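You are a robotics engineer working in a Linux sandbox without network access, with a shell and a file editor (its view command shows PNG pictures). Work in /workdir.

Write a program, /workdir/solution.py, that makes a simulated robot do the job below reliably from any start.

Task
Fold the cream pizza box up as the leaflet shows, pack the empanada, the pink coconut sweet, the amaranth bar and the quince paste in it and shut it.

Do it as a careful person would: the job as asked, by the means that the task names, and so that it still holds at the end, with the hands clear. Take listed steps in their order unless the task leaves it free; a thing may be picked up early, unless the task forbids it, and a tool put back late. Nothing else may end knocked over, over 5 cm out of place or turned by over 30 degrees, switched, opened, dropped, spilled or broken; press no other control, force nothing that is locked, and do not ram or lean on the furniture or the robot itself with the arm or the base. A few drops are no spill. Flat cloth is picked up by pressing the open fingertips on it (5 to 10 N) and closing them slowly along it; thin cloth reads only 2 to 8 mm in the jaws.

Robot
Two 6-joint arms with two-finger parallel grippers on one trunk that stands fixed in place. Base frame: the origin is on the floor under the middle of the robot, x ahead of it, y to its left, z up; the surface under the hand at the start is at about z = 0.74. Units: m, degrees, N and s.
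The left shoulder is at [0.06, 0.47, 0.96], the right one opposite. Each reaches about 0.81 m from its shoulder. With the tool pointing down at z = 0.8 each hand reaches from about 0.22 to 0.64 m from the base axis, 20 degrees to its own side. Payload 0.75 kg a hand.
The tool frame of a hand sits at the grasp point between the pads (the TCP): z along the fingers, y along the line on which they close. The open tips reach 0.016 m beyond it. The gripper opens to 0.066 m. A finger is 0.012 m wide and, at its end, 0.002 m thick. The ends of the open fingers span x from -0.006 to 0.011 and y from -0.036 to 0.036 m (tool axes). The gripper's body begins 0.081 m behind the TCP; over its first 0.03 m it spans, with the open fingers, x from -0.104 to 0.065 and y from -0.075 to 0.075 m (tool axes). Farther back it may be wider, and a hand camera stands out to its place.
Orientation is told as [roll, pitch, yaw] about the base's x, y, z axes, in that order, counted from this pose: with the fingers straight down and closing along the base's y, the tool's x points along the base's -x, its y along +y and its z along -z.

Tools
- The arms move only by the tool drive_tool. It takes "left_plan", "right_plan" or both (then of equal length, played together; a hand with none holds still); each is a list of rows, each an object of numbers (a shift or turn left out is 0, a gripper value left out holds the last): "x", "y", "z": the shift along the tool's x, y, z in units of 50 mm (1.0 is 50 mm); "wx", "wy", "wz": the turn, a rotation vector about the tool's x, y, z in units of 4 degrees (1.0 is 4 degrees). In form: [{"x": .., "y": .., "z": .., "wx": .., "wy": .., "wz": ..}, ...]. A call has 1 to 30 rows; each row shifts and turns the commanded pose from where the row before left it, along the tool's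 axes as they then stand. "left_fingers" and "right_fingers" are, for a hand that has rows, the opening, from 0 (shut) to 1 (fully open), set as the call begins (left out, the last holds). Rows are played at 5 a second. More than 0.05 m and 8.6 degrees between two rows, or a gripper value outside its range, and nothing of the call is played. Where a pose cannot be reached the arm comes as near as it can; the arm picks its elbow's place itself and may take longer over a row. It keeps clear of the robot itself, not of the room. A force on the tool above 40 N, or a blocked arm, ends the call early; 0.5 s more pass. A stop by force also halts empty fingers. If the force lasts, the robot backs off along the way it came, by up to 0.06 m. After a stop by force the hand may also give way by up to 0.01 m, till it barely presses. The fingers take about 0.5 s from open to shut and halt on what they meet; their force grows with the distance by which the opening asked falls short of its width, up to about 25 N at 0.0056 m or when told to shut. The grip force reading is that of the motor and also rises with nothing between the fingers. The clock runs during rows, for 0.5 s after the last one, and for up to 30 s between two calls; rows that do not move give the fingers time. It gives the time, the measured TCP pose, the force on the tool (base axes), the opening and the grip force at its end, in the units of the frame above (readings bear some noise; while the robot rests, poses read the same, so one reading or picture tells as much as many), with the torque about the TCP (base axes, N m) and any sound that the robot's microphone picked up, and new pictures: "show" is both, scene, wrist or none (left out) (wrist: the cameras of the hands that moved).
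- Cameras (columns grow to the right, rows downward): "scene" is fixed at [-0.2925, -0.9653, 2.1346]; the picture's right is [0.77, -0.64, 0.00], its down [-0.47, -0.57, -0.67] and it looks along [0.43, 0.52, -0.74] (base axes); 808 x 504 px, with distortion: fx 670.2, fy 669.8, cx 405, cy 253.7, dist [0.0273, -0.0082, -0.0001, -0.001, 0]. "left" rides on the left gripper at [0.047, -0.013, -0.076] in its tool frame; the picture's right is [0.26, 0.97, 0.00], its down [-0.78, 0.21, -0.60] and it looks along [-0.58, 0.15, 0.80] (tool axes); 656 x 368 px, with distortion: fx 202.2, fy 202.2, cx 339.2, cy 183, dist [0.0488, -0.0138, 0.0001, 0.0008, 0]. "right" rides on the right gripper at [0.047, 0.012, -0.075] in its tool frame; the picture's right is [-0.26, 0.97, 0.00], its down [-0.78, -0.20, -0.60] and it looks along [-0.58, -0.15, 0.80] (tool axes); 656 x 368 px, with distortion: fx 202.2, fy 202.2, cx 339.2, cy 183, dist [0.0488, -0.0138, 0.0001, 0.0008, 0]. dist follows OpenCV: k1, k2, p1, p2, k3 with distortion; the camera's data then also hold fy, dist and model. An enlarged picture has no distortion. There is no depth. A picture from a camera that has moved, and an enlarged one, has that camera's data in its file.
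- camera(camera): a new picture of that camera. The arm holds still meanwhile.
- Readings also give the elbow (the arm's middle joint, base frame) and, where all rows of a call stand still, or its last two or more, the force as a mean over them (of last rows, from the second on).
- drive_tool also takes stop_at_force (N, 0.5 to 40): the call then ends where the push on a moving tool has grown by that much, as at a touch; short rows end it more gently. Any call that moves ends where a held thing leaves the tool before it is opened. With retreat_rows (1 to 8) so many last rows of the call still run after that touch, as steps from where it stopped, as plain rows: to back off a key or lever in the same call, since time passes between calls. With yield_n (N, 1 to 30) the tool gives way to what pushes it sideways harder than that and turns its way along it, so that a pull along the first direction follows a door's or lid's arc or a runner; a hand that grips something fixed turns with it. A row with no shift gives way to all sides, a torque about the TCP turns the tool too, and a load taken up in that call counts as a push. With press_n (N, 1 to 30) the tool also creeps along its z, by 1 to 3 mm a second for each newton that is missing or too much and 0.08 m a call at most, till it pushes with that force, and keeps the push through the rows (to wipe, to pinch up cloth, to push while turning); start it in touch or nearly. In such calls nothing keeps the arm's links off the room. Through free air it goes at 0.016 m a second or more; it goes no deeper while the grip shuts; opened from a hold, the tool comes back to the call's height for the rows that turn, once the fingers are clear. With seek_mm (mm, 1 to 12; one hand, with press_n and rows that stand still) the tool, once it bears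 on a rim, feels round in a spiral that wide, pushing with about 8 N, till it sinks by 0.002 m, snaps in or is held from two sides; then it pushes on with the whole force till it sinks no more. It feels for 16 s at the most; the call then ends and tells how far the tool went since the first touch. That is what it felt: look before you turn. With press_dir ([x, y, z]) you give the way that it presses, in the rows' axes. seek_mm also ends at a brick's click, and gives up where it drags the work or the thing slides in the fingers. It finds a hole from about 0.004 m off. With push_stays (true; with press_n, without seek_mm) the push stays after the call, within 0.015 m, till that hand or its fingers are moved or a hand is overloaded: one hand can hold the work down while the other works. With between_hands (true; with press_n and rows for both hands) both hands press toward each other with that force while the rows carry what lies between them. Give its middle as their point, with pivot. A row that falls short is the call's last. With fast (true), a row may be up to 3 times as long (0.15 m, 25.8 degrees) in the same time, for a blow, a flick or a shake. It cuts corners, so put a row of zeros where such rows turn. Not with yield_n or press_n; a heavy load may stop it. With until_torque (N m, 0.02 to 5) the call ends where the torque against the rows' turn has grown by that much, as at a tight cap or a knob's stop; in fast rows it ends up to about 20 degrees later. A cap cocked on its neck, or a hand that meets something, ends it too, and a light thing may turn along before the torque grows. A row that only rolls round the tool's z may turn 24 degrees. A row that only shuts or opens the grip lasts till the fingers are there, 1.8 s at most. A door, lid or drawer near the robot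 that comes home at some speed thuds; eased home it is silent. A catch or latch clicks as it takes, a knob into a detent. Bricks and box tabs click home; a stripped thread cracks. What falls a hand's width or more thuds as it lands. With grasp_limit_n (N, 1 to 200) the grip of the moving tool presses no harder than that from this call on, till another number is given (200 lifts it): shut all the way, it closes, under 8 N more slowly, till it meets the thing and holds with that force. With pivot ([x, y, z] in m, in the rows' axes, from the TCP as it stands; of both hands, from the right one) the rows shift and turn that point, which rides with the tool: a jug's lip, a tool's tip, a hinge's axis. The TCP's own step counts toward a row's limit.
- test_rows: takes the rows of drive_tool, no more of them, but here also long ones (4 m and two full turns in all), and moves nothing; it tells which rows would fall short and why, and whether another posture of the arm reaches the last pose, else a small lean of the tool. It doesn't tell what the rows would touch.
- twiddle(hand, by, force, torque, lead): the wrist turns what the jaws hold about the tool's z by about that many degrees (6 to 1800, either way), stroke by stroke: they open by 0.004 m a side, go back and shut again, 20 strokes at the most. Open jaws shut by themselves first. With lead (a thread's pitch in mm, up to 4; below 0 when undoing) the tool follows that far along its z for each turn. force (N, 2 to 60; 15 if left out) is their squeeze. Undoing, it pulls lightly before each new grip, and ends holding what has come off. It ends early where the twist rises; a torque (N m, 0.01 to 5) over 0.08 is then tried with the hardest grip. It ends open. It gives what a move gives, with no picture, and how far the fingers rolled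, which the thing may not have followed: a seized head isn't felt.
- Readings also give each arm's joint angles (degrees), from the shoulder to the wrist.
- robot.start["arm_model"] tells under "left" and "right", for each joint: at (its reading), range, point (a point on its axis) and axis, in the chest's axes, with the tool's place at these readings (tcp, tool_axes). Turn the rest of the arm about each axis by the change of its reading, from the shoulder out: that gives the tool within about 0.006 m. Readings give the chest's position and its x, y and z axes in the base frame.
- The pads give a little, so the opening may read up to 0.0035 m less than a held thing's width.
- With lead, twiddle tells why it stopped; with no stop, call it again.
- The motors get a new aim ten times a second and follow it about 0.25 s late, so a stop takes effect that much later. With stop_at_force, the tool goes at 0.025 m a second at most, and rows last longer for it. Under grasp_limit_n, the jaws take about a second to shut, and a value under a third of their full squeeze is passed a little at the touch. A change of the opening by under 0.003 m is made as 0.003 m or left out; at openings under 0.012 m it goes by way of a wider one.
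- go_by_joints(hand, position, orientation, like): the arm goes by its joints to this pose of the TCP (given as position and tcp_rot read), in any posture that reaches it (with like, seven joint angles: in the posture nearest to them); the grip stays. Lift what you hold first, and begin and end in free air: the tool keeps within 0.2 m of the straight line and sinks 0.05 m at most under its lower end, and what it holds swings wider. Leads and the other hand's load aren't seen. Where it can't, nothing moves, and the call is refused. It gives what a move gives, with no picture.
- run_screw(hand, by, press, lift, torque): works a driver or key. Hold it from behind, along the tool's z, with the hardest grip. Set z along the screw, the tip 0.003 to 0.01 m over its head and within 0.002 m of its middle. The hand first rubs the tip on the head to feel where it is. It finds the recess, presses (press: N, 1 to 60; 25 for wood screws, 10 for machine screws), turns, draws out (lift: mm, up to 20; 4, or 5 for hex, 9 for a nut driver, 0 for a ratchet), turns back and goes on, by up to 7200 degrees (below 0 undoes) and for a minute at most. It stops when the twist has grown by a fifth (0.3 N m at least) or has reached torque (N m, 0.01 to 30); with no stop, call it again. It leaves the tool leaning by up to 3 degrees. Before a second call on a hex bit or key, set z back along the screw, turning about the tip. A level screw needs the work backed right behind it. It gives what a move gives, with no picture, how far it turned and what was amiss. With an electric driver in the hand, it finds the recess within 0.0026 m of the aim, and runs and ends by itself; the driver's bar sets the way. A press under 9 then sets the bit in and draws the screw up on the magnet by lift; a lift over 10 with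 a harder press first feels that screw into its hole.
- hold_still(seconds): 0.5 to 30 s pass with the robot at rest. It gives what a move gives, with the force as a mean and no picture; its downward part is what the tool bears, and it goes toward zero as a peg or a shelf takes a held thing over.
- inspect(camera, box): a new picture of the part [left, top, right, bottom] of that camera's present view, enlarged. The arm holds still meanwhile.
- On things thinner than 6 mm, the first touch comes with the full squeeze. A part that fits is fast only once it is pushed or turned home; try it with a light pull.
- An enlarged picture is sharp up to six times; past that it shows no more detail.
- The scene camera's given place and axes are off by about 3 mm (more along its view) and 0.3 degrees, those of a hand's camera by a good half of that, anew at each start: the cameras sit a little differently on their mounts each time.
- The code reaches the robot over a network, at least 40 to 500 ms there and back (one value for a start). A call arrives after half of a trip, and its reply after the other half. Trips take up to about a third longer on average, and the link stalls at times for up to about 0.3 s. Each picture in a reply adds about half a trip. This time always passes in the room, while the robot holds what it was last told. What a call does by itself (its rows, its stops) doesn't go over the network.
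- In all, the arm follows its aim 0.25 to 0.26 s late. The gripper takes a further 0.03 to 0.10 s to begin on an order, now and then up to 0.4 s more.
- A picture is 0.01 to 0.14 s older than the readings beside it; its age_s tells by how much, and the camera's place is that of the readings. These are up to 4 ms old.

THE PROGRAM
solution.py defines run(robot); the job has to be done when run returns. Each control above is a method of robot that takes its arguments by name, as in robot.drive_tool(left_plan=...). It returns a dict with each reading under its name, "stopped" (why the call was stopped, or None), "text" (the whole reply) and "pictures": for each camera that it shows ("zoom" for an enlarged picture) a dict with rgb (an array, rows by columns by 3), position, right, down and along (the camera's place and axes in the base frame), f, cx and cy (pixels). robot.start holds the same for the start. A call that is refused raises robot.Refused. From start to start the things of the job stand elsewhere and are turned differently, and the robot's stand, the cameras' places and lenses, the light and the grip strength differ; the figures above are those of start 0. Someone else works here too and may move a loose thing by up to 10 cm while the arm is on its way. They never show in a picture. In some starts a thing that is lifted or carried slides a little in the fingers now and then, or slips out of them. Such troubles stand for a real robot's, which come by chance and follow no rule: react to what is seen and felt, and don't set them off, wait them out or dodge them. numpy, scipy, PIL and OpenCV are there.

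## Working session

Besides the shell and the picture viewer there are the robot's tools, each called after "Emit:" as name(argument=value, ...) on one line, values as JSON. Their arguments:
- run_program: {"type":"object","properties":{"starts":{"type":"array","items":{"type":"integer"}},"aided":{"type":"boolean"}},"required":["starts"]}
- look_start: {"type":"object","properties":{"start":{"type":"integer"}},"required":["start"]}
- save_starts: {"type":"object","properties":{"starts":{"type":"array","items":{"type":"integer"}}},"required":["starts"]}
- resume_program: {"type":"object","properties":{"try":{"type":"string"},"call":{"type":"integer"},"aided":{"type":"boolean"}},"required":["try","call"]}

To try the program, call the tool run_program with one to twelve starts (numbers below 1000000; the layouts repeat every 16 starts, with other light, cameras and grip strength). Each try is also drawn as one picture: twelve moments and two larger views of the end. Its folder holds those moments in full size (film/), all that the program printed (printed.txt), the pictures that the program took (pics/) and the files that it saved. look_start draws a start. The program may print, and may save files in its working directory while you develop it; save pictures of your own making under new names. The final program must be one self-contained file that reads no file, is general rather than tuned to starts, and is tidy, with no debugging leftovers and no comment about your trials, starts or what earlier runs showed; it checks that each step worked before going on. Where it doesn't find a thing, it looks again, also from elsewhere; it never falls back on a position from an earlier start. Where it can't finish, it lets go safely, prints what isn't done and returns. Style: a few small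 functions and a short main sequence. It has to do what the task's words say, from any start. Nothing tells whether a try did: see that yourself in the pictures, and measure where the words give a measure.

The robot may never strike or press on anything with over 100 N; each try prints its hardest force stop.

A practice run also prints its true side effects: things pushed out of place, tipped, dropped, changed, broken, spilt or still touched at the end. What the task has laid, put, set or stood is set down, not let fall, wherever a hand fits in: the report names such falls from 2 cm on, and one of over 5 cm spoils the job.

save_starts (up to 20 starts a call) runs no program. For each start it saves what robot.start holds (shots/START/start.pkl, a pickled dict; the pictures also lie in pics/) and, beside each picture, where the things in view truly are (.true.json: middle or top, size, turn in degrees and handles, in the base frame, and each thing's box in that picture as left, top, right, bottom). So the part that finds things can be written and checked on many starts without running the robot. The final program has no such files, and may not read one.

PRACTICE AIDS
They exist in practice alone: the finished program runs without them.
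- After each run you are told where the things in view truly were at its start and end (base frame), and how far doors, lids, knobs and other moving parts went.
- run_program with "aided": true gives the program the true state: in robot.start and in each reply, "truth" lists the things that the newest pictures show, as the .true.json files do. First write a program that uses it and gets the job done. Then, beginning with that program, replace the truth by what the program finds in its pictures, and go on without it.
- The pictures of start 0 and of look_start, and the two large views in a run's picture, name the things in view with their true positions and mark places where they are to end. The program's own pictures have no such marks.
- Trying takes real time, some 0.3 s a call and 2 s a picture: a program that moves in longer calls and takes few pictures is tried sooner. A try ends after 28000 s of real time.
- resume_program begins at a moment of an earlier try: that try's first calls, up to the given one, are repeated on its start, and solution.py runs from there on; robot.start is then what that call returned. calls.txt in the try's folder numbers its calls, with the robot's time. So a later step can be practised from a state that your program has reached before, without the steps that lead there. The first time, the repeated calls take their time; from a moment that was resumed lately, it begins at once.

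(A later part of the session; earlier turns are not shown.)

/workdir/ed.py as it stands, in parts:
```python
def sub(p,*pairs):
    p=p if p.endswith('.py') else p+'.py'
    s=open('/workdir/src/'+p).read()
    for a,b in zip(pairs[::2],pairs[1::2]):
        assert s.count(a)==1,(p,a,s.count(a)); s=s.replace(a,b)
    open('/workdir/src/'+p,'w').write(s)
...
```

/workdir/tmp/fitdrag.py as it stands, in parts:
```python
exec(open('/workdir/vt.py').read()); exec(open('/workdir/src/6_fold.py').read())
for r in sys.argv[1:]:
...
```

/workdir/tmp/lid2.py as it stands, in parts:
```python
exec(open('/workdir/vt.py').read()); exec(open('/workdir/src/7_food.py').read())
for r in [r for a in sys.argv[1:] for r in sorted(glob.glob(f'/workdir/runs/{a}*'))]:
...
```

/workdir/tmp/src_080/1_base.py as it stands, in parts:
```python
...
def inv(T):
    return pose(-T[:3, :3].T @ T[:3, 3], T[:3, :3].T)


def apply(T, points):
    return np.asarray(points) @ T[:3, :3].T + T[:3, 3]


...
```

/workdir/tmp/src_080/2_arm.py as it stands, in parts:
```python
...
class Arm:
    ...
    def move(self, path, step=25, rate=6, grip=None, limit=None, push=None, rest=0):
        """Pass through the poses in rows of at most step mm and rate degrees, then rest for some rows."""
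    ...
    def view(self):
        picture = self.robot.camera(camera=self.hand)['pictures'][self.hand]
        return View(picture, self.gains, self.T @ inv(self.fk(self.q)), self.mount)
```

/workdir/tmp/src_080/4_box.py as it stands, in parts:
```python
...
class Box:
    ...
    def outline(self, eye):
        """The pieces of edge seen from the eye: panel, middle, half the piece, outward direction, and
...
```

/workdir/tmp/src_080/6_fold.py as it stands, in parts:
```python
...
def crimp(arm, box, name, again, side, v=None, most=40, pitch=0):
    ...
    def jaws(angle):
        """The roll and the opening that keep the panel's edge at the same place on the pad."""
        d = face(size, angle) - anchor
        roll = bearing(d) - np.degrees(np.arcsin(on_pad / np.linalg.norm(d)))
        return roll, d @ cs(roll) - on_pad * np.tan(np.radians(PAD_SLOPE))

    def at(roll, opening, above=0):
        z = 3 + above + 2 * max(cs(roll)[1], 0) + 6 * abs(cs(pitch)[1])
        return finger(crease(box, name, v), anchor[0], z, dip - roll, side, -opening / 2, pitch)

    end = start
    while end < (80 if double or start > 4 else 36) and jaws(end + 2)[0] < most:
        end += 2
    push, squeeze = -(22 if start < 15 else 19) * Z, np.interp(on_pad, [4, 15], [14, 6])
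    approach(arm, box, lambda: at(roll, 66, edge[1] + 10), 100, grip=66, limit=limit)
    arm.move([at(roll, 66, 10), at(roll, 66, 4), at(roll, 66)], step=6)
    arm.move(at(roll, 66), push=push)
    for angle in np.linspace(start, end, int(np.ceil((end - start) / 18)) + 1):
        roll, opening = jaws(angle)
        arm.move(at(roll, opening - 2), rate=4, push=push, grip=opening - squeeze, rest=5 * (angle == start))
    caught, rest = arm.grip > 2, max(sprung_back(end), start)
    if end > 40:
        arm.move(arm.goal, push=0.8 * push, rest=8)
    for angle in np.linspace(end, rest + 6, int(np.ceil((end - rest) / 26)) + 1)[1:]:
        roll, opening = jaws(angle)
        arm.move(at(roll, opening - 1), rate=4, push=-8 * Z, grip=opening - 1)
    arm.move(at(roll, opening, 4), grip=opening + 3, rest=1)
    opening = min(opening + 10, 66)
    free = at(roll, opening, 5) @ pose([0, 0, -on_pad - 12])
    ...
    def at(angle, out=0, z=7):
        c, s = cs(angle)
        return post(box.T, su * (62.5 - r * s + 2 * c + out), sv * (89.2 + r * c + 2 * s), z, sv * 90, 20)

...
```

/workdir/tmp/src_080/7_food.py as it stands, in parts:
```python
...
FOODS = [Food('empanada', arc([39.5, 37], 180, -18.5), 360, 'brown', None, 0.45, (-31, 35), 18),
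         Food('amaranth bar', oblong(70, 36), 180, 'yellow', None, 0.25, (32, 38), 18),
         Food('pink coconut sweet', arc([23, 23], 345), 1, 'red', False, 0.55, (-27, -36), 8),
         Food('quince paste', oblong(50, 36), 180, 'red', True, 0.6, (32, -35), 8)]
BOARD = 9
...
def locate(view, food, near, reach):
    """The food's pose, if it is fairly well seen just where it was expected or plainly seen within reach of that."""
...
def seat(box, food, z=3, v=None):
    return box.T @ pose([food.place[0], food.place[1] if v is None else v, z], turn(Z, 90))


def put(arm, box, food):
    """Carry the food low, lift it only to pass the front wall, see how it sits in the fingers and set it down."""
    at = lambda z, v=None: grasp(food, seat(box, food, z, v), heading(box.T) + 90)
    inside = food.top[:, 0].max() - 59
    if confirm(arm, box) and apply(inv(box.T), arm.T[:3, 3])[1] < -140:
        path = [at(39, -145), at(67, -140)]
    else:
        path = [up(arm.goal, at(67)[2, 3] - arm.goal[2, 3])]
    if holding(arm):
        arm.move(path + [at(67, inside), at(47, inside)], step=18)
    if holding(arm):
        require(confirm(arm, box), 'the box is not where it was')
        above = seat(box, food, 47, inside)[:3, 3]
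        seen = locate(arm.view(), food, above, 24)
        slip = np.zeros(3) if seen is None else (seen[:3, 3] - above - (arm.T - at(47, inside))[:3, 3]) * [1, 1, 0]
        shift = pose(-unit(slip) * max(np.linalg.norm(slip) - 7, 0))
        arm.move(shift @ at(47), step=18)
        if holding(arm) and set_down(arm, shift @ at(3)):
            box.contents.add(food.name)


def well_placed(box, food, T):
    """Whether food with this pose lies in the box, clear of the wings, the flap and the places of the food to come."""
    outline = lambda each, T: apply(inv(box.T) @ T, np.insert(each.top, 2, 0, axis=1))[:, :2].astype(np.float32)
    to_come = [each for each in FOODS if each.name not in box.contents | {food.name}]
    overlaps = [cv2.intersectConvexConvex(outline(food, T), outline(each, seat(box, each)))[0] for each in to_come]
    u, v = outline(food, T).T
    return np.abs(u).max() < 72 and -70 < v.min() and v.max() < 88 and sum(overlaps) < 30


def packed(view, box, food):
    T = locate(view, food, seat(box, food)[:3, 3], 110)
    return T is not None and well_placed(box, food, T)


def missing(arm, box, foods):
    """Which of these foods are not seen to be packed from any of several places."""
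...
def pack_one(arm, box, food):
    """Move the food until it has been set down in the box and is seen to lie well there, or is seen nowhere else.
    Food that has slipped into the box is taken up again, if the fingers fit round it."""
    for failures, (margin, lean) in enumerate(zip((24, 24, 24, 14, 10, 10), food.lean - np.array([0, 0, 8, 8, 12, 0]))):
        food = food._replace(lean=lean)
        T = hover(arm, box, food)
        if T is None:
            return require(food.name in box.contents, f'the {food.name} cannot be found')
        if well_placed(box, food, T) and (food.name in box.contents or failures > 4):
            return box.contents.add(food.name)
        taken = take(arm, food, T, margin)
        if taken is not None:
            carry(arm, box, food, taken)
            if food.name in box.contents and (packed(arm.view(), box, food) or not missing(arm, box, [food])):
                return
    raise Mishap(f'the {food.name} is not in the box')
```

```bash
cd /workdir && cat src/1_base.py src/2_arm.py src/8_main.py
```

```text
"""Fold the pizza box as its leaflet shows, pack the four sweets in it and shut it.

Lengths are in mm and angles in degrees. A place on the box is (u, v, z): u across it, v from the
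front wall toward the lid, z up from the table. The hand cameras first calibrate the arms on the flat
blank and then follow the box and its creases with a model of its panels.
"""
import re
from collections import namedtuple
from contextlib import suppress
from copy import deepcopy
from itertools import product

import cv2
import numpy as np
from scipy.optimize import least_squares
from scipy.spatial.transform import Rotation

X, Y, Z = np.eye(3)
DOWN = np.diag([-1.0, 1.0, -1.0])
TIP = np.array([3.0, 0.0, 16.0])
TABLE = 740.0


class Mishap(Exception):
    """A step did not work out."""


def require(condition, otherwise):
    if not condition:
        raise Mishap(otherwise)


# ---------------------------------------------------------------- poses

def pose(p=(0, 0, 0), R=np.eye(3)):
    T = np.eye(4)
    T[:3, :3], T[:3, 3] = R, p
    return T


def turn(axis, angle=1.0):
    return cv2.Rodrigues(np.radians(np.asarray(axis, float) * angle))[0]


def about(point, axis, angle):
    R = turn(axis, angle)
    return pose(point - R @ point, R)


def rotation(R):
    return np.degrees(Rotation.from_matrix(R).as_rotvec())


def twist(x):
    return pose(x[:3], turn(x[3:6]))


def untwist(T):
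    return np.r_[T[:3, 3], rotation(T[:3, :3])]


def inv(T):
    return pose(-T[:3, :3].T @ T[:3, 3], T[:3, :3].T)


def apply(T, points):
    return np.asarray(points) @ T[:3, :3].T + T[:3, 3]


def blend(A, B, share):
    return A @ twist(share * untwist(inv(A) @ B))


def gap(A, B):
    """Distance and angle between two poses."""
    return np.linalg.norm(untwist(inv(A) @ B).reshape(2, 3), axis=1)


def up(T, height):
    return pose([0, 0, height]) @ T


def on_table(x, y, yaw=0.0):
    return pose([x, y, TABLE], turn(Z, yaw))


def heading(T):
    return np.degrees(np.arctan2(T[1, 0], T[0, 0]))


def cs(angle):
    return np.array([np.cos(np.radians(angle)), np.sin(np.radians(angle))])


def bearing(d):
    return np.degrees(np.arctan2(d[1], d[0]))


def unit(v):
    return v / np.maximum(np.linalg.norm(v, axis=-1, keepdims=True), 1e-9)


# ---------------------------------------------------------------- arms

class Arm:
    """One arm, with its calibration. Poses are where the tool truly is, not where it is read."""

    FRICTION = np.array([0.14, 0.47, 0.47, 0.14, 0.24, 0.15])
    FRICTION_PER_NM = np.array([0, 0.085, 0, 0, 0, 0])
    SAG = np.array([0, -0.1, -0.1, 0, 0, 0])
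    SAG_PER_NM = np.array([0, -0.17, -0.05, -0.3, -0.1, 0])
    GIVE_PER_NM = np.array([0.6, 0.23, 0.25, 1.5, 1.0, 1.5])

    def __init__(self, robot, hand):
        self.robot, self.hand, self.other = robot, hand, None
        self.side = 1 if hand == 'left' else -1
        model, chest = robot.start['arm_model'][hand], np.array(robot.start['chest position'])
        self.used = [i for i, (low, high) in enumerate(model['range']) if high > low]
        self.q0, self.axes = np.array(model['at'])[self.used], unit(np.array(model['axis'])[self.used])
        self.low, self.high = np.array(model['range'])[self.used].T
        self.pivots = 1000 * (np.array(model['point'])[self.used] + chest)
        self.tool = pose(1000 * (model['tcp'] + chest), Rotation.from_matrix(np.array(model['tool_axes']).T).as_matrix())
        self.offsets, self.base, self.mount, self.calibrated = np.zeros(6), np.eye(4), np.eye(4), False
        self.gains = np.ones(3)
        self.read(robot.start)
        self.aim, self.sent, self.way, self.heard = self.q, None, np.zeros(6), ''

    def chain(self, q):
        """The tool's pose, and each joint's place and axis."""
        T, pivots, axes = np.eye(4), [], []
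        for pivot, axis, angle in zip(self.pivots, self.axes, q - self.q0):
            pivots.append(apply(T, pivot))
            axes.append(T[:3, :3] @ axis)
            T = T @ about(pivot, axis, angle)
        return T @ self.tool, np.array(pivots), np.array(axes)

    def fk(self, q):
        return self.chain(q)[0]

    def jacobian(self, q):
        T, pivots, axes = self.chain(q)
        return T, np.vstack([np.cross(axes, T[:3, 3] - pivots).T / 1000, axes.T])

    def ik(self, goal, q):
        for _ in range(40):
            T, J = self.jacobian(q)
            error = np.r_[(goal[:3, 3] - T[:3, 3]) / 1000, np.radians(rotation(goal[:3, :3] @ T[:3, :3].T))]
            if np.abs(error).max() < 1e-6:
                break
            step = np.degrees(np.linalg.solve(J.T @ J + 1e-6 * np.eye(6), J.T @ error))
            q = np.clip(q + step * min(1, 17 / np.abs(step).max()), self.low, self.high)
        return q

    def true(self, q):
        return self.base @ self.fk(q + self.offsets)

    def joints(self, T, near=None):
        """Joint readings for a pose, by default in the usual elbow-up posture."""
        if near is None:
            toward = bearing(T[:2, 3] - self.pivots[1, :2])
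            spin = (self.side * (heading(-T) - toward) + 180) % 360 - 180
            near = np.array([-self.side * toward, 30, 70, 0, 80, spin])
        q = self.ik(inv(self.base) @ T, near + self.offsets) - self.offsets
        require(gap(self.true(q), T)[0] < 1, f'the {self.hand} hand cannot reach there')
        return q

    @property
    def T(self):
        return self.true(self.q)

    @property
    def goal(self):
        return self.true(self.aim)

    def tip(self, finger):
        """Where the tip of the finger on the tool's +y (1) or -y (-1) side is."""
        return apply(self.T, TIP + [0, finger * self.width / 2, 0])

    def read(self, reply):
        get = lambda name: np.array(reply[f'{self.hand}_{name}'])
        T = pose(1000 * get('position'), Rotation.from_euler('xyz', get('tcp_rot'), degrees=True).as_matrix() @ DOWN)
        self.q = self.ik(T, get('joint angles')[self.used])
        self.width, self.grip = 1000 * float(get('grip_width')), float(get('grasp_force'))

    def call(self, control, **arguments):
        """Use one of the robot's controls; tell why it was stopped, if it was. A stop resets both hands' commands."""
        try:
            reply = getattr(self.robot, control)(**arguments)
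        except self.robot.Refused as refusal:
            self.sent = None
            raise Mishap(f'a move of the {self.hand} hand was refused') from refusal
        self.read(reply)
        self.other.read(reply)
        self.heard += ' '.join(re.findall('heard.*', reply['text']))
        stopped = reply['stopped'] or ''.join(re.findall('out of reach', reply['text']))
        if stopped:
            self.sent = self.other.sent = None
        return stopped

    def send(self, T):
        """Set the commanded pose outright."""
        like = np.zeros(7)
        like[self.used] = self.ik(T, self.q)
        angles = Rotation.from_matrix(T[:3, :3] @ DOWN).as_euler('xyz', degrees=True)
        self.sent = None
        for _ in range(4):
            if not self.call('go_by_joints', hand=self.hand, position=(T[:3, 3] / 1000).tolist(),
                             orientation=angles.tolist(), like=like.tolist()):
                self.sent = T
                return
        raise Mishap(f'the {self.hand} hand is blocked')

    def torques(self, q):
        """What the arm's own weight asks of each joint, in N m."""
        T, pivots, axes = self.chain(q)
        centres = np.vstack([(pivots[1:5] + pivots[2:]) / 2, apply(T, [-15, 0, -110])])
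        weights = np.outer([0.8, 0.4, 0.4, 0.2, 0.7], -9.81 * Z)
        return np.array([np.cross(centres - pivots[j], weights)[max(j - 1, 0):].sum(0) @ axes[j] for j in range(6)]) / 1000

    def lead(self, q, push):
        """The command that brings the soft joints to q, pushing with a force there."""
        self.way = np.clip(self.way + (q - self.aim) / 0.06, -1, 1)
        self.aim, torques = q, self.torques(q)
        ahead = self.way * (self.FRICTION + self.FRICTION_PER_NM * np.abs(torques))
        if push is not None:
            J = self.jacobian(q)[1]
            upward = np.linalg.lstsq(J.T, ahead / self.GIVE_PER_NM, rcond=None)[0][2]
            ahead = ahead + self.GIVE_PER_NM * (J[:3].T @ (push - 0.6 * upward * Z))
        return self.fk(q + ahead + self.SAG + self.SAG_PER_NM * torques)

    def move(self, path, step=25, rate=6, grip=None, limit=None, push=None, rest=0):
        """Pass through the poses in rows of at most step mm and rate degrees, then rest for some rows."""
        if self.sent is None:
            self.aim, self.way = self.q, np.zeros(6)
            self.send(self.lead(self.q, None))
        last, aim, joints = self.goal, self.aim, []
        for goal in path if isinstance(path, list) else [path]:
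            count = max(1, int(np.ceil((gap(last, goal) / [step, rate]).max() - 1e-6)))
            for i in range(count):
                aim = self.joints(blend(last, goal, (i + 1) / count), aim)
                joints.append(aim)
            last = goal
        commands = [self.sent]
        for q in joints:
            start, T = commands[-1], self.lead(q, push)
            count = int(np.ceil(max(1, *gap(start, T) / [48, 8.3])))
            commands += [blend(start, T, (i + 1) / count) for i in range(count)]
        options = {} if grip is None else {f'{self.hand}_fingers': float(np.clip(grip / 66, 0, 1))}
        if limit is not None:
            options['grasp_limit_n'] = limit
        self.play(commands[1:] + commands[-1:] * rest, options)

    def play(self, commands, options):
        while commands:
            batch = commands[:30]
            steps = [untwist(inv(A) @ B) / [50, 50, 50, 4, 4, 4] for A, B in zip([self.sent] + batch, batch)]
            rows = [dict(zip(('x', 'y', 'z', 'wx', 'wy', 'wz'), step.tolist())) for step in steps]
            others = self.other.sent
            stopped = self.call('drive_tool', **{f'{self.hand}_plan': rows}, **options)
            require(not stopped or 'left the tool' in stopped, f'the {self.hand} hand was stopped')
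            self.sent = batch[-1]
            if stopped:
                row = re.search(r'row (\d+)', stopped)
                batch = batch[:max(int(row[1]), 1)] if row else batch
                if others is not None:
                    self.other.send(others)
                self.send(batch[-1])
            commands = commands[len(batch):]

    def travel(self, T, height=120, **options):
        """Rise till the tool is that high over the table, cross over and come down to T."""
        if gap(self.T, self.goal)[0] > 12:
            self.sent, self.aim = None, self.q
        start, end = (up(P, max(TABLE + height - P[2, 3], 0)) for P in (self.goal, T))
        first = self.joints(start, self.aim)
        last = self.joints(end)
        if start[2, 3] > self.goal[2, 3] + 1 and options:
            self.move(start)
        count = int(np.ceil(max(np.abs(last - first).max() / 10, 1)))
        self.move([self.true(q) for q in np.linspace(first, last, count + 1)] + [T], step=30, rate=7, **options)

    def wait(self, seconds):
        require(not self.call('hold_still', seconds=seconds), 'a hand is pressing too hard')

    def view(self):
        picture = self.robot.camera(camera=self.hand)['pictures'][self.hand]
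        return View(picture, self.gains, self.T @ inv(self.fk(self.q)), self.mount)


# ---------------------------------------------------------------- the steps

SIDES_PLACE, FRONT_PLACE, ROLL_PLACE, LID_PLACE = on_table(400, 125), on_table(385, 45), on_table(385, 20), on_table(395, -45)


def bend(box, name, least, action, tries=3):
    """Work on a panel until it is seen to stand at the least angle; action is told how often it has failed."""
    for failures in range(tries):
        if box[name] >= least:
            return
        box.working = [name]
        action(failures)
    require(box[name] >= least, f'the {name} does not stay folded')


def calibrate_left(left, right, box):
    park(right)
    calibrate(left, box, 30, 4)
    bring(left, box, SIDES_PLACE, (25, 8))
    calibrate(left, box, 30)


def calibrate_right(left, right, box):
    bring(left, box, SIDES_PLACE)
    park(left)
    calibrate(right, box, 0.7)
    right.calibrated, before = False, box.copy()
    require(look(left, box) and gap(box.T, before.T)[0] < 6, 'the blank has been moved')
    right.calibrated = True
    box.adopt(before)


def fold_sides(left, right, box):
    bring(left, box, SIDES_PLACE)
    park(right)
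    bend(box, 'right side', 8, lambda again: crimp(left, box, 'right side', again, 1, 55))
    bend(box, 'left side', 8, lambda again: crimp(left, box, 'left side', again, -1, 30))
    bring(left, box, SIDES_PLACE, (13, 4))
    left.travel(post(box.T, -20, 130, 100, 90, 10, -90))
    hold(right, box, -65, 22)
    bend(box, 'left side', 74, lambda again: sweep(left, box, 'left side', -1, 139 + 4 * again, 25, 58, 8, 8))
    bend(box, 'right side', 74, lambda again: sweep(left, box, 'right side', 1, 139 + 4 * again, 25, 60, 15, -17))
    for wall in ('left', 'right'):
        bend(box, f'{wall} back ear', 50, lambda _: turn_ear(left, box, wall, 135, 38))


def fold_front_ears(left, right, box):
    bring(left, box, FRONT_PLACE)
    hold(left, box, 42, 15)
    for wall in ('left', 'right'):
        box.expect(f'{wall} back ear', 68, 6)
    bend(box, 'inner wall', 22, lambda again: crimp(right, box, 'inner wall', again, -1, most=38, pitch=13), 6)
    for wall in ('left', 'right'):
        bend(box, f'{wall} front ear', 68, lambda again: turn_ear(right, box, wall, 135 + 5 * again, 42))
        nudge(right, box, wall)
    hold(left, box, 42, 24, 24)
    bend(box, 'inner wall', 68, lambda _: curl_front(right, box))


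def fold_front(left, right, box):
    if clicked(left):
        return
    bring(left, box, ROLL_PLACE)
    hold(left, box, 42, 24, 24)
    try:
        roll_front(right, box)
        press_front(left, right, box)
    finally:
        for name, angle in (LOCKED if clicked(left) else SPRUNG).items():
            box.expect(name, angle, *((0.7, 0) if clicked(left) else (6, 2)))


def fold_back_ears(left, right, box):
    bring(left, box, ROLL_PLACE, (20, 6))
    left.travel(post(box.T, -40, 160, 100, 90, 20), 90)
    hold(right, box, -8, 20, lean=32)
    for wall in ('left', 'right'):
        bend(box, f'{wall} back ear', 82, lambda again: pinch_ear(left, box, wall, 150 + 5 * again))


def fold_lid_panels(left, right, box):
    bring(left, box, LID_PLACE)
    park(right)
    bend(box, 'right wing', 8, lambda again: crimp(left, box, 'right wing', again, 1, 240))
    bend(box, 'flap', 8, lambda again: crimp(left, box, 'flap', again, 1))
    bend(box, 'left wing', 8, lambda again: crimp(left, box, 'left wing', again, -1, 240))
    bring(left, box, LID_PLACE, (13, 4))
    left.travel(post(box.T, 0, 300, 100, 90, 10))
    hold(right, box, 146, 27, 66, 33)
    bend(box, 'left wing', 89, lambda again: sweep(left, box, 'left wing', 1, 155 + 5 * again, 5, 248, 8, 4))
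    bend(box, 'right wing', 89, lambda again: sweep(left, box, 'right wing', -1, 149 + 5 * again, 5, 245, 15, -15))
    bend(box, 'flap', 48, lambda again: sweep(left, box, 'flap', 1, 104 + 5 * again, 10))
    left.travel(post(box.T, 0, 300, 100, 90, 10))


def open_lid(left, right, box):
    if box['back wall'] < 5:
        bring(left, box, LID_PLACE, (18, 6))
        left.travel(post(box.T, 0, 300, 100, 90, 10))
    hold(right, box, 10, 15, lean=28)
    bend(box, 'back wall', 14, lambda _: lift_lid(left, box))
    bend(box, 'back wall', 35, lambda _: prop_lid(left, box))
    inspect(right, box)


def pack(left, right, box):
    park(left)
    right.travel(post(box.T, 0, -70, 150, -90, 18, 90), grip=66)
    inspect(right, box)
    if not box.contents:
        bring(right, box, LID_PLACE, (30, 10))
    for food in FOODS:
        if food.name not in box.contents:
            pack_one(right, box, food)
    for food in missing(right, box, FOODS):
        pack_one(right, box, food)


def check_lid(arm, box):
    """Take the hand off the lid and see that it stays down and hides the food."""
    arm.move(up(arm.T, 120), step=12)
    for name, angle in SHUT.items():
        box.expect(name, angle, 4)
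    arm.wait(10)
    inspect(arm, box)
    view = arm.view()
    hidden = sum(not packed(view, box, food) for food in FOODS) > 2
    require(hidden and box['back wall'] > 82 and box['back wall'] + box['lid'] > 175, 'the lid does not stay shut')


def shut(left, right, box):
    box.working = ['back wall', 'lid']
    try:
        if box['back wall'] + box['lid'] < 150:
            swing_lid(left, right, box)
            tuck_lid(left, right, box)
        else:
            hold(right, box, -45, 8, z=52)
        check_lid(right, box)
    except Mishap:
        for name, angle in AJAR.items():
            box.expect(name, angle, 1, 0.5)
        raise


STEPS = [(calibrate_left, 'bringing the blank within reach'), (calibrate_right, 'calibrating both arms'),
         (fold_sides, 'the side walls and back ears'), (fold_front_ears, 'the front ears'), (fold_front, 'the front wall'),
         (fold_back_ears, 'squaring the back ears'), (fold_lid_panels, 'the wings and the flap'), (open_lid, 'the back wall'),
         (pack, 'packing'), (shut, 'shutting the lid')]


def withdraw(left, right):
    """Let go, draw both hands back along their fingers and park them."""
    for arm in (left, right):
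        with suppress(Mishap):
            arm.move(arm.T, grip=arm.width + 20, limit=200, rest=2)
            arm.move(arm.T @ pose([0, 0, -50]), step=10)
    for arm in (left, right):
        with suppress(Mishap):
            park(arm)


def attempt(step, left, right, box):
    """Do a step; after a mishap let go, look afresh and try again."""
    for failures in range(4):
        try:
            if failures and step is not calibrate_left:
                find(left, box)
            step(left, right, box)
            return True
        except (Mishap, np.linalg.LinAlgError) as mishap:
            print(f'{step.__name__}: {mishap}')
            withdraw(left, right)
    return False


def run(robot):
    left, right = Arm(robot, 'left'), Arm(robot, 'right')
    left.other, right.other = right, left
    box = Box(on_table(430, 100))
    for done, (step, _) in enumerate(STEPS):
        if not attempt(step, left, right, box):
            return print('Not done: ' + '; '.join(words for _, words in STEPS[done:]))
    withdraw(left, right)
    print('The box is folded, packed and shut.')
```

```bash
cd /workdir && cat tmp/cr.py && python3 tmp/cr.py 074 080 | cut -c1-220 | head -70; cat b.sh; cat ed.py
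```

```text
"""cr.py RUNS: repeated flat crimps: believed tip heights after the press, and the first closing"""
import re,glob,sys
for r in sorted(sum([glob.glob('/workdir/runs/%s_start*'%a) for a in sys.argv[1:]],[])):
    try: L=open(r+'/trace.txt').read().split('\n')
    except OSError: continue
    for p in 'SR SL WR LF WL'.split():
        out=[]
        for i,l in enumerate(L):
            if f'crimp:{p}:' in l and re.search(r' l6 ',l) and f'crimp:{p}:' in L[i-1] and ' l1 ' in L[i-1] and float(re.search(r'\+\[\S+,([-\d.]+)\]',l)[1])<8:
                g=lambda l: sorted([[float(x) for x in m.split(',')] for m in re.findall(r'[+-]\[(\S+?)\]',l)],key=lambda t:abs(t[1] if p=='LF' else t[0]))
                k=1 if p=='LF' else 0; a,b=g(L[i-1]),g(l)
                ang=[m for x in L[i:i+4] if f'crimp:{p}' in x for m in re.findall(p+r'(-?\d+)',x.split('|F|')[-1])]
                out.append('z%.1f/%.1f in%+.0f out%.0f g%s %s%s'%(a[0][2],a[1][2],abs(b[0][k])-abs(a[0][k]),abs(b[1][k])-{'S':130.7,'W':118,'L':339.2}[p[0]],re.search(r' g(\d+)',l)[1],','.join(ang),' STOP'*('stopped' in l)))
        if len(out)>1: print(r[-11:],p,' | '.join(out))
074_start24 WL z3.2/0.2 in+2 out-1 g10  | z3.9/0.1 in+4 out-2 g10 10,21,31
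074_start48 SR z3.0/0.1 in+1 out-1 g9 16,5 | z3.1/0.2 in+1 out-2 g10 22,40,55
074_start55 SL z2.7/-0.0 in+1 out-1 g12 17,7 | z3.0/0.5 in+0 out-2 g11 24,40,57
074_start57 WL z3.7/0.4 in+5 out5 g10  | z4.6/0.4 in+9 out6 g9 16,31,10
074_start61 SR z2.9/0.0 in+0 out-1 g10 17,4 | z3.6/-0.4 in+3 out-1 g9 19,35,12
074_start63 SR z3.2/0.6 in+0 out-1 g12  | z4.0/0.3 in+9 out-1 g4 13,28,8 | z3.4/0.8 in+0 out-2 g10 26,43,48
80_start145 SR z2.9/-0.1 in+0 out-1 g10 16,1 | z3.8/-0.0 in+2 out-2 g10 17,33,11
80_start145 WL z3.2/0.3 in+1 out-1 g9  | z4.4/0.2 in+7 out1 g8 16,31,10
80_start147 SR z3.3/0.3 in+0 out-1 g9 16,2 | z3.8/-0.1 in+2 out-1 g10 17,33,11
80_start149 SL z3.5/0.3 in+5 out4 g10  | z4.4/0.2 in+7 out7 g1  STOP | z3.4/0.3 in+3 out1 g8 17,34,11
080_start91 WR z2.9/0.0 in-1 out-1 g11 17,8 | z2.7/0.4 in+0 out0 g11 9,24,39,49
080_start91 WL z3.2/0.1 in+0 out-1 g12 16,1 | z4.1/0.3 in+9 out4 g9 2 | z3.0/0.6 in+1 out-1 g12 20,32,13
080_start96 LF z3.0/0.3 in+0 out5 g9  | z4.6/0.5 in+9 out7 g10  | z3.1/0.7 in+0 out-1 g10 17,33,12
#!/bin/bash
# ./b.sh [dev [extra.py]] -> solution.py
cd /workdir/src; F="$(ls [1-8]_*.py)"; [ -n "$1" ] && F="$F dev.py $2"; cat $F > ../solution.py; python3 -m py_compile ../solution.py; date +%T
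def sub(p,*pairs):
    p=p if p.endswith('.py') else p+'.py'
    s=open('/workdir/src/'+p).read()
    for a,b in zip(pairs[::2],pairs[1::2]):
        assert s.count(a)==1,(p,a,s.count(a)); s=s.replace(a,b)
    open('/workdir/src/'+p,'w').write(s)
def between(p,a,b,new):
    p=p if p.endswith('.py') else p+'.py'
    s=open('/workdir/src/'+p).read(); i=s.index(a); j=s.index(b,i) if b else len(s)
    open('/workdir/src/'+p,'w').write(s[:i]+new+s[j:])
```

```bash
cd /workdir && ls runs | tail -30; cat src/dev.py | head -160
```

```text
078_start93
078_start94
078_start95
078_start96
078_start98
079_start90
080_start142
080_start143
080_start145
080_start147
080_start148
080_start149
080_start150
080_start90
080_start91
080_start93
080_start96
080_start98
081_start200
081_start201
081_start202
081_start203
081_start204
081_start205
081_start206
081_start207
081_start208
081_start209
081_start210
081_start211


# ================================================================ development hooks
import os, pickle, sys, time
np.set_printoptions(precision=1, suppress=True, linewidth=250)
LOG = open('log.txt', 'a')
def log(*a): print(*a, file=LOG, flush=True)
SH = dict(zip(NAMES, '- FW WT IW BW LID LF SL FL BL WL SR FR BR WR'.split()))
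D = dict(truth={}, fresh=set(), G=None, n=0, time=0, T=None, said=np.zeros(len(NAMES)))
RESCUE, RESCUE_FOOD, STOP, MISHAPS = False, False, None, 4
def tname(n): return 'cream pizza box ' + {'flap': 'lid flap', 'left wing': 'left lid wing', 'right wing': 'right lid wing'}.get(n, n)
def where(skip=('look', 'perceive', 'confirm', 'approach', 'inspect', 'bend', '<lambda>', 'run', 'call', 'play', 'move', 'travel', 'send', 'dump', 'note', 'wait')):
    f, out = sys._getframe(1), []
    while f:
        c = f.f_code.co_name
        if f.f_code.co_filename == where.__code__.co_filename and c not in skip and not c.startswith('dev_'):
            k = f.f_locals.get('name', f.f_locals.get('wall', '')) if len(out) == 0 else ''
            out.append(c + (':' + SH.get(k, k)[:4] if isinstance(k, str) and k else ''))
        f = f.f_back
    return out[0] if out else ''
class Spy:
    def __init__(s, robot): s.robot, s.start, s.Refused = robot, robot.start, robot.Refused; s.note(robot.start)
    def note(s, r):
        D['time'] = r.get('time', D['time']); D['reply'] = r
        T = {t['name']: t for t in r.get('truth', [])}
        D['truth'].update(T); D['fresh'] |= set(T)
        if 'cream pizza box' in T:
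            b = T['cream pizza box']; yaw = np.radians(b['yaw'])
            A, B = [(0, 0)], [b['centre'][:2]]
            for n, p in {'left side': (-81.5, 0), 'right side': (81.5, 0), 'front wall': (0, -86.5), 'back wall': (0, 86.7)}.items():
                if tname(n) in T: A.append(p); B.append(T[tname(n)]['pivot'][:2])
            A, B = np.array(A), 1000 * np.array(B); a, c = A - A.mean(0), B - B.mean(0)
            if len(A) > 2: yaw = np.clip(np.arctan2((a[:, 0] * c[:, 1] - a[:, 1] * c[:, 0]).sum(), (a * c).sum()), yaw - .0087, yaw + .0087)
            R = turn(Z, np.degrees(yaw)); D['T'] = pose(np.r_[B.mean(0) - R[:2, :2] @ A.mean(0), TABLE], R)
        if r.get('stopped'): log('  STOP', where(), r['stopped'][:70])
        for l in r.get('text', '').split('\n'):
            if 'heard' in l or 'short' in l: log('  TEXT', D['time'], l[:160])
    def __getattr__(s, n):
        def dev_call(**k):
            try: r = getattr(s.robot, n)(**k)
            except s.Refused as e: log('  REFUSED', where(), str(e)[:200]); raise
            s.note(r); return r
        return dev_call
def true_angles(): return np.array([D['truth'].get(tname(n), {}).get('now', 0.) for n in NAMES])
def said(every=False):
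    A = true_angles(); s = ' '.join('%s%d' % (SH[n], round(a)) for n, a, o in zip(NAMES, A, D['said']) if abs(a - o) > 2.5 or every and abs(a) > 2)
    D['said'] = np.where(np.abs(A - D['said']) > 2.5, A, D['said']); return s
TRACE = open('trace.txt', 'a')
call0 = Arm.call
def dev_traced(arm, control, **k):
    out = call0(arm, control, **k); r = D['reply']; f = sys._getframe(1)
    while f.f_code.co_name in ('call', 'play', 'move', 'travel', 'send', 'wait', 'dev_traced'): f = f.f_back
    s = '%6.1f %s:%d %s%s' % (r['time'], where(), f.f_lineno, arm.hand[0], {'drive_tool': len(k.get(arm.hand + '_plan', [])), 'go_by_joints': 'J'}.get(control, 'W'))
    if D['T'] is not None and D['G'] is not None:
        B = inv(D['G'] @ D['T']); I = lambda v: ','.join('%.0f' % x for x in v); P = lambda v: '%.0f,%.0f,%.1f' % tuple(v)
        A = true_angles(); old = D.get('traced', 0 * A); D['traced'] = np.where(np.abs(A - old) > 1, A, old); b = np.r_[D['T'][:2, 3], heading(D['T'])]
        s += ' +[%s] -[%s] w%.1f g%.0f F[%s]' % (P(apply(B, arm.tip(1))), P(apply(B, arm.tip(-1))), arm.width, r[arm.hand + '_grasp_force'], I(r[arm.hand + '_ft_force']))
        s += ' |F|%.0f/%.0f ' % tuple(np.linalg.norm(r[a.hand + '_ft_force']) for a in (arm, arm.other))
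        s += ' '.join('%s%d' % (SH[n], round(a)) for n, a, o in zip(NAMES, A, old) if abs(a - o) > 1)
        if np.abs((b - D.get('box', 0 * b)) / [1.5, 1.5, 1]).max() > 1: s += ' box' + I(b); D['box'] = b
    print(s, out[:40], file=TRACE, flush=True); return out
Arm.call = dev_traced
view0 = Arm.view
def dev_view(arm):
    p = arm.robot.camera(camera=arm.hand)['pictures'][arm.hand]; C = arm.T @ inv(arm.fk(arm.q))
    v = View(p, arm.gains, C, arm.mount); D.setdefault('views', []).append(((p, arm.gains, C, arm.mount), arm.hand, arm.q, arm.width)); return v
Arm.view = dev_view
def dump(kind, **k):
    os.makedirs('data', exist_ok=True); D['n'] += 1
    pickle.dump(dict(k, views=D['views'], true=D['T'], G=D['G'], A=true_angles(), fresh=np.array([tname(n) in D['fresh'] for n in NAMES]), truth=D['truth'], tag=where()), open('data/%03d_%s.pkl' % (D['n'], kind), 'wb'))
perceive0 = perceive
def dev_look(arm, real):
    D['views'], D['fresh'] = [], set(); prior = real.copy()
    found, box = perceive0(arm, real); ok = found > 0.35
    dump('look', prior=prior.__dict__, args=((), {}))
    if D['T'] is None: log(D['n'], where(), '%.2f' % found); return found, box
    T, A = D['G'] @ D['T'], true_angles(); fresh = np.array([tname(n) in D['fresh'] for n in NAMES])
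    e, da = untwist(inv(T) @ box.T)[[0, 1, 5]], (box.angles - A) * fresh
    bad = not ok or np.abs(e / [3, 3, 1.7]).max() > 1 or np.abs(da).max() > 6
    moved = untwist(inv(prior.T) @ T)[[0, 1, 5]]; s = said()
    if bad or s or np.abs(moved / [5, 5, 2.5]).max() > 1:
        log(D['n'], where(), s, *(['moved %s' % moved.round().astype(int)] if np.abs(moved / [5, 5, 2.5]).max() > 1 else []),
            *(['| OFF' if ok else '| LOST %.2f' % found, e.round().astype(int), *['%s%+d' % (SH[n], d) for n, d in zip(NAMES, da) if abs(d) > 6]] if bad else []))
    return found, box
perceive = dev_look
locate0 = locate
def true_food(food):
    t = D['truth'].get(food.name)
    return None if t is None else D['G'] @ pose([1000 * t['centre'][0], 1000 * t['centre'][1], 1000 * t['foot_top_z'][0]], turn(Z, t['yaw']))
def dev_locate(view, food, near, reach):
    D['views'] = D['views'][-1:]; score, _ = spot(view, food, near, reach); T = locate0(view, food, near, reach); R = true_food(food)
    dump('food', food=food.name, near=near, reach=reach)
    if R is None: log(D['n'], where(), food.name[:4], '%.2f' % score, None if T is None else T[:3, 3].round()); return T
    e = None if T is None else untwist(inv(R) @ T)[[0, 1, 2, 5]]
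    if e is not None: e[3] = (e[3] + 90) % 180 - 90 if food.symmetry > 1 else 0
    if (e is None) != (where() == 'packed' and np.abs(apply(inv(D['G'] @ D['T']), R[:3, 3])).max() > 80) or e is not None and np.abs(e / [4, 4, 4, 6]).max() > 1 or where() == 'packed' and score > .2: log(D['n'], where(), food.name[:4], '%.2f' % score, None if e is None else e.round().astype(int), apply(inv(D['G'] @ D['T']), R[:3, 3]).round().astype(int), round(heading(R)))
    return R if RESCUE_FOOD and food.name in D['fresh'] and (e is None or np.abs(e / [5, 8, 4, 8]).max() > 1) else T
locate = dev_locate
take0, put0 = take, put
def dev_take(arm, *a): T = take0(arm, *a); log('  BLOCKED' if T is None else '  width %.1f z %.1f' % (arm.width, apply(T, TIP)[2] - TABLE)); return T
take = dev_take
calibrate0 = calibrate
def dev_calibrate(arm, box, play, *a):
    D['views'] = []; before = box.T
    try: calibrate0(arm, box, play, *a)
    finally:
        dump('cal', before=before, play=play, start={k: v for k, v in arm.robot.start.items() if k != 'truth'})
        if D['T'] is not None and play > 5: D['G'] = box.T @ inv(D['T'])
        log('cal', arm.hand, arm.offsets, untwist(arm.mount), *([untwist(inv(D['T']) @ box.T)[[0, 1, 5]]] if D['T'] is not None else []))
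calibrate = dev_calibrate
def zoom(robot, box, half=130):
    c = D['scene']; v = apply(box.T, [0, 0, 20]) / 1000 - c['position']; z = v @ c['along']
    u, w, h = c['cx'] + c['f'] * (v @ c['right']) / z, c['cy'] + c['f'] * (v @ c['down']) / z, c['f'] * half / 1000 / z
    robot.inspect(camera='scene', box=[int(max(0, u - h * 1.6)), int(max(0, w - h)), int(min(808, u + h * 1.6)), int(min(504, w + h))])
def mark(name, left, right, box):
    left.robot.camera(camera='scene'); r = left.robot.hold_still(seconds=0.5)
    log('MARK', name, r['time'], *([D['T'][:2, 3].round(), round(heading(D['T'])), said(True)] if D['T'] is not None else []), time.strftime('%M:%S'))
    state = dict(name=name, arms=[{k: v for k, v in a.__dict__.items() if k not in ('robot', 'other')} for a in (left, right)], box=box.__dict__, D={k: v for k, v in D.items() if k not in ('views', 'reply')})
    pickle.dump(state, open('/workdir/tmp/marks/%.1f_%.4f.pkl' % (r['time'], r['left_position'][0]), 'wb'))
def resumed(robot):
    s = robot.start
    off = lambda f: abs(float(f.split('_')[0]) - s['time']) + 1000 * abs(float(f.split('_')[1][:-4]) - s['left_position'][0])
    f = min(os.listdir('/workdir/tmp/marks'), key=off); assert off(f) < 1.5, f
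    m = pickle.load(open('/workdir/tmp/marks/' + f, 'rb')); D.update(m['D'])
    left, right, box = Arm.__new__(Arm), Arm.__new__(Arm), Box(np.eye(4)); box.__dict__.update(m['box'])
    for a, b, d in zip((left, right), (right, left), m['arms']): a.__dict__.update(dict(calibrated=True), **d, robot=robot, other=b)
    return left, right, box, m['name']
def run(robot):
    robot = Spy(robot); names = [s.__name__ for s, _ in STEPS]; first = 0
    if robot.start['time'] > 0:
        left, right, box, name = resumed(robot); first = names.index(name) + 1
    else:
        left, right = Arm(robot, 'left'), Arm(robot, 'right'); left.other, right.other = right, left
        box = Box(on_table(430, 100)); D['scene'] = {k: v for k, v in robot.start['pictures']['scene'].items() if k != 'rgb'}
    def dev_step(step):
        def dev_wrapped(*a):
            try: step(*a)
            except Mishap as e:
                import traceback
                zoom(robot, box); robot.camera(camera='scene')
                log('MISHAP', e, '<'.join('%s:%d' % (f.name, f.lineno) for f in traceback.extract_tb(e.__traceback__)[:0:-1] if f.name not in ('require', '<lambda>') and f.name[:4] != 'dev_'), said(True))
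                D['mishaps'] = D.get('mishaps', 0) + 1
                if D['mishaps'] > MISHAPS: raise StopIteration
                raise
        dev_wrapped.__name__ = step.__name__
        if step.__name__ == 'calibrate_left': globals()['calibrate_left'] = dev_wrapped
        return dev_wrapped
    for step, _ in STEPS[first:]:
        try:
            if not attempt(dev_step(step), left, right, box): return log('FAILED', step.__name__)
        except StopIteration: return log('FAILED', step.__name__)
        mark(step.__name__, left, right, box)
        if step.__name__ == STOP: break
    else: withdraw(left, right); robot.camera(camera='scene'); log('END', said(True))
    zoom(robot, box)
mark0 = mark
def mark(name, left, right, box):
    mark0(name, left, right, box)
    if name == 'pack' and D['T'] is not None: log('FOODS', *['%s %s y%d t%d;' % (f.name[:4], apply(inv(D['G'] @ D['T']), true_food(f)[:3, 3]).round().astype(int), D['truth'][f.name]['yaw'], D['truth'][f.name]['tilt']) for f in FOODS])
```

```bash
cd /workdir && cp -r src tmp/src_081 && cat > tmp/e.py <<'EOF'
from ed import *
sub('7_food.py',
 "False, 0.55, (-27, -36), 8)", "False, 0.55, (-27, -38), 8)",
 "True, 0.6, (32, -35), 8)", "True, 0.6, (32, -38), 8)",
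 "seen = locate(arm.view(), food, above, 24)", "seen = locate(arm.view(), food, above, 32)",
 """    outline = lambda each, T: apply(inv(box.T) @ T, np.insert(each.top, 2, 0, axis=1))[:, :2].astype(np.float32)
    to_come = [each for each in FOODS if each.name not in box.contents | {food.name}]
    overlaps = [cv2.intersectConvexConvex(outline(food, T), outline(each, seat(box, each)))[0] for each in to_come]
    u, v = outline(food, T).T
    return np.abs(u).max() < 72 and -70 < v.min() and v.max() < 88 and sum(overlaps) < 30
""",
 """    outline = lambda top, T: apply(inv(box.T) @ T, np.insert(top, 2, 0, axis=1))[:, :2].astype(np.float32)
    wanted = [outline(1.25 * each.top, seat(box, each)) for each in FOODS if each.name not in box.contents | {food.name}]
    overlap = sum(cv2.intersectConvexConvex(outline(food.top, T), place)[0] for place in wanted)
    u, v = outline(food.top, T).T
    return np.abs(u).max() < 72 and -72 < v.min() and v.max() < 88 and overlap < 30
""",
 "if food.name in box.contents and (packed(arm.view(), box, food) or not missing(arm, box, [food])):",
 "if food.name in box.contents and not missing(arm, box, [food]):")
sub('6_fold.py',
 """    arm.move(at(roll, 66), push=push)
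    for angle in np.linspace(start, end, int(np.ceil((end - start) / 18)) + 1):
        roll, opening = jaws(angle)
        arm.move(at(roll, opening - 2), rate=4, push=push, grip=opening - squeeze, rest=5 * (angle == start))
""",
 """    touch = push * (0.75 if dip > 1 else 1)
    arm.move(at(roll, 66), push=touch)
    for i, angle in enumerate(np.linspace(start, end, int(np.ceil((end - start) / 18)) + 1)):
        roll, opening = jaws(angle)
        arm.move(at(roll, opening - 2), rate=4, push=push if i else touch, grip=opening - squeeze, rest=0 if i else 5)
""")
EOF
PYTHONPATH=. python3 tmp/e.py && ./b.sh dev; cat src/5_look.py; cat lgs.sh; rm -rf runs/080*/data runs/07*/data; du -sh runs
```

```text
08:43:51
# ---------------------------------------------------------------- looking

# Postures for calibration, as arguments of post(): spread so that every joint's error shows.
STANCES = {
    'left': [(390, 20, 140, 135, 35, 90), (370, 180, 140, 45, 40, 60), (400, 190, 110, 45, 40, 30),
             (300, 320, 80, 90, 40, 30), (370, 120, 110, -135, 35, 30), (370, 230, 80, 135, 15, -30),
             (410, 250, 80, 0, 35, -60), (420, 290, 140, 90, 40, -90), (300, 140, 80, -90, 40, -90)],
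    'right': [(360, 90, 140, -90, 40, -90), (360, -40, 80, -45, 40, 0), (390, -200, 110, -90, 40, 30),
              (340, -20, 80, 135, 15, 30), (420, 10, 110, -135, 35, 60), (430, 70, 80, -90, 40, 60),
              (360, 0, 140, -45, 40, 60), (300, -60, 80, 0, 25, 90), (430, -60, 80, 180, 35, 90)]}


def post(T, u, v, z, toward, lean, look=None):
    """Tool pose with the middle between the tips at (u, v, z) of T, the wrist leaning toward one bearing
    and the camera looking toward another, by default the same."""
    R = turn(Z, toward) @ turn(Y, lean) @ turn(Z, 0 if look is None else look - toward) @ DOWN
    return T @ pose(np.array([u, v, z + 6 * np.sin(np.radians(lean))]) - R @ TIP, R)


def park(arm):
    """Move a hand out of the other's way, with its camera on the working place."""
    arm.travel(post(on_table(320, 20 + 270 * arm.side), 0, 0, 240, 100 * arm.side, 30, -70 * arm.side), grip=66)


def sight(arm, q, view, blank):
    """Fit the blank closely to a picture. If it is plainly seen, give the joints, the camera in the tool's frame,
    and the blank in the camera's frame with its spread."""
    fit = blank.track([view], [3, 3, 3, 1, 1, 1])
    if fit.found > 0.6 and np.trace(fit.spread[:3, :3]) < 8:
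        return q, inv(arm.fk(q)) @ view.read, inv(view.T) @ blank.T, fit.spread
    return None


def adjust(arm, box, place, play, sights):
    """Fit the arm's joint offsets, its base, its camera's seat and the blank, which is within play of a place,
    to the sights; tell how many of them agree."""
    require(len(sights) >= 4, f'the {arm.hand} camera does not make out the blank')
    shoulder = pose(arm.pivots[1])
    doubts = np.r_[[3] * 6, 5, 5, 5, 0.35, 0.35, 0.35, 1.5, 1.5, 1.5, 0.2, 0.2, 0.2, play, play, play / 4]
    floor = np.diag([0.25, 0.25, 0.25, 0.07, 0.07, 0.07]) ** 2

    def misfit(x):
        arm.offsets, arm.base, arm.mount = x[:6], shoulder @ twist(x[6:12]) @ inv(shoulder), twist(x[12:18])
        box.T = place @ pose([x[18], x[19], 0], turn(Z, x[20]))
        errors = [np.linalg.solve(np.linalg.cholesky(spread + floor),
                                  untwist(inv(arm.true(q) @ camera @ arm.mount @ blank) @ box.T))
                  for q, camera, blank, spread in sights]
        return np.concatenate(errors + [x / doubts])

    x = np.zeros(len(doubts))
    for loss in ('soft_l1', 'cauchy'):
        x = least_squares(misfit, x, x_scale=doubts, loss=loss).x
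    errors = np.sqrt((misfit(x)[:-len(doubts)].reshape(-1, 6) ** 2).mean(1))
    return (errors < 2).sum()


def calibrate(arm, box, play, least=6):
    """Calibrate an arm and its camera on the flat blank, whose place is known to within play."""
    arm.offsets, arm.base, arm.mount, arm.calibrated, shots, sights = np.zeros(6), np.eye(4), np.eye(4), False, [], []
    for stance in STANCES[arm.hand]:
        arm.travel(post(on_table(0, 0), *stance), 100, grip=66)
        shots.append((arm.q, arm.view()))
    arm.gains = white_balance([view for _, view in shots])
    for q, view in shots:
        view.balance(arm.gains)
        anywhere = play > 5 and not sights
        blank = box.searched(view, *((240, 180) if anywhere else (60, 12)))
        blank.track([view], [8, 8, 8, 3, 3, 3])
        sights += filter(None, [sight(arm, q, view, blank)])
        if anywhere and sights:
            box.adopt(blank)
    place = box.T
    adjust(arm, box, place, play, sights)
    for q, view in shots:
        view.T = arm.true(q) @ inv(arm.fk(q)) @ view.read @ arm.mount
    sights = list(filter(None, [sight(arm, q, view, box.copy()) for q, view in shots]))
    require(adjust(arm, box, place, play, sights) >= least, f'the pictures of the {arm.hand} camera do not agree')
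    arm.calibrated = True


def perceive(arm, box):
    """The share of the box's edges that both hand cameras find, and the state of the box that fits them best."""
    def fitted(start, shift, blurs=(1, 0.4, 0.1), cost=0):
        seen = start.copy()
        fit = seen.track(views, [shift, shift, 0.8, 0.2, 0.2, shift / 3], blurs)
        return fit.score - cost, fit, seen

    views, prior = [each.view() for each in (arm, arm.other) if each.calibrated], box.copy()
    prior.doubts = np.minimum(np.hypot(box.doubts, box.slacks), np.maximum(box.doubts, 5.5))
    best = lambda results: max(results, key=lambda result: result[0])
    score, fit, seen = best([fitted(prior, 2.5), fitted(prior, 8, cost=2)])
    if fit.found < 0.5:
        moved = [prior.searched(view, 120, 36) for view in views]
        score, fit, seen = best([(score, fit, seen)] + [fitted(start, 8, cost=12) for start in moved])
    chain = [NAMES.index(name) for name in box.working]
    if chain and box.doubts[chain[-1]] >= 6 and fit.support[chain[-1]] < 0.35:
        results, start = [(score, fit, seen)], seen.copy()
        start.doubts = prior.doubts.copy()
        start.doubts[chain] = 7
        for start.angles[chain] in product(*[np.arange(0, min(box.angles[i] + 80, 170 / len(chain) + 10), 18) for i in chain]):
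            results.append(fitted(start, 2, (1, 0.2), cost=4))
        score, fit, seen = best(results)
    return fit.found, seen


def look(arm, box):
    """Bring the belief about the box up to date; tell whether it was found."""
    found, seen = perceive(arm, box)
    if found > 0.35:
        box.adopt(seen)
    return found > 0.35


def find(arm, box):
    """Look for the box from high up, from several places."""
    for name in box.working:
        box.expect(name, doubt=12)
    for x, y, toward, lean, looking in ((350, 120, 120, 15, -20), (330, 200, 90, 25, -60), (300, 50, 160, 20, 30)):
        arm.travel(post(on_table(x, 20 + y * arm.side), 0, 0, 240, toward * arm.side, lean, looking * arm.side), 240, grip=66)
        if look(arm, box):
            return
    raise Mishap('the box cannot be found')


def approach(arm, box, goal, height=110, **options):
    """Go to goal() from above, having seen from there that the box is still in its place."""
    for _ in range(3):
        T = goal()
        arm.travel(up(T, max(TABLE + height - T[2, 3], 0)), height, **options)
        if not look(arm, box):
            inspect(arm, box, height + 40)
        if gap(T, goal())[0] < 15:
            return arm.move(goal())
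    raise Mishap('the box does not keep its place')


def inspect(arm, box, height=110):
    """Rise and see what has come of the work; rise further if the box is not made out."""
    for rise in (max(TABLE + height - arm.goal[2, 3], 0), 50):
        arm.move(up(arm.goal, rise))
        if look(arm, box):
            return
    raise Mishap('the box is not where it was')


def confirm(arm, box):
    """Look from too near to measure well: keep the belief unless the box has plainly been moved."""
    found, seen = perceive(arm, box)
    if (gap(box.T, seen.T) < (11, 4)).all():
        return found > 0.15
    if found > 0.35:
        box.adopt(seen)
    return found > 0.35

#!/bin/bash
# ./lgs.sh RUN [regex] -> the lines of note in all logs of a run
cd /workdir; for D in runs/$1_*/; do echo "== $D"; grep -E "${2:-MISHAP|FAILED|STOP|REFUSED|LOST|TEXT|MARK shut|^cal}" $D/log.txt | cut -c1-${3:-170}; grep -A12 Traceback $D/printed.txt | tail -3; done
2.5G	runs
```

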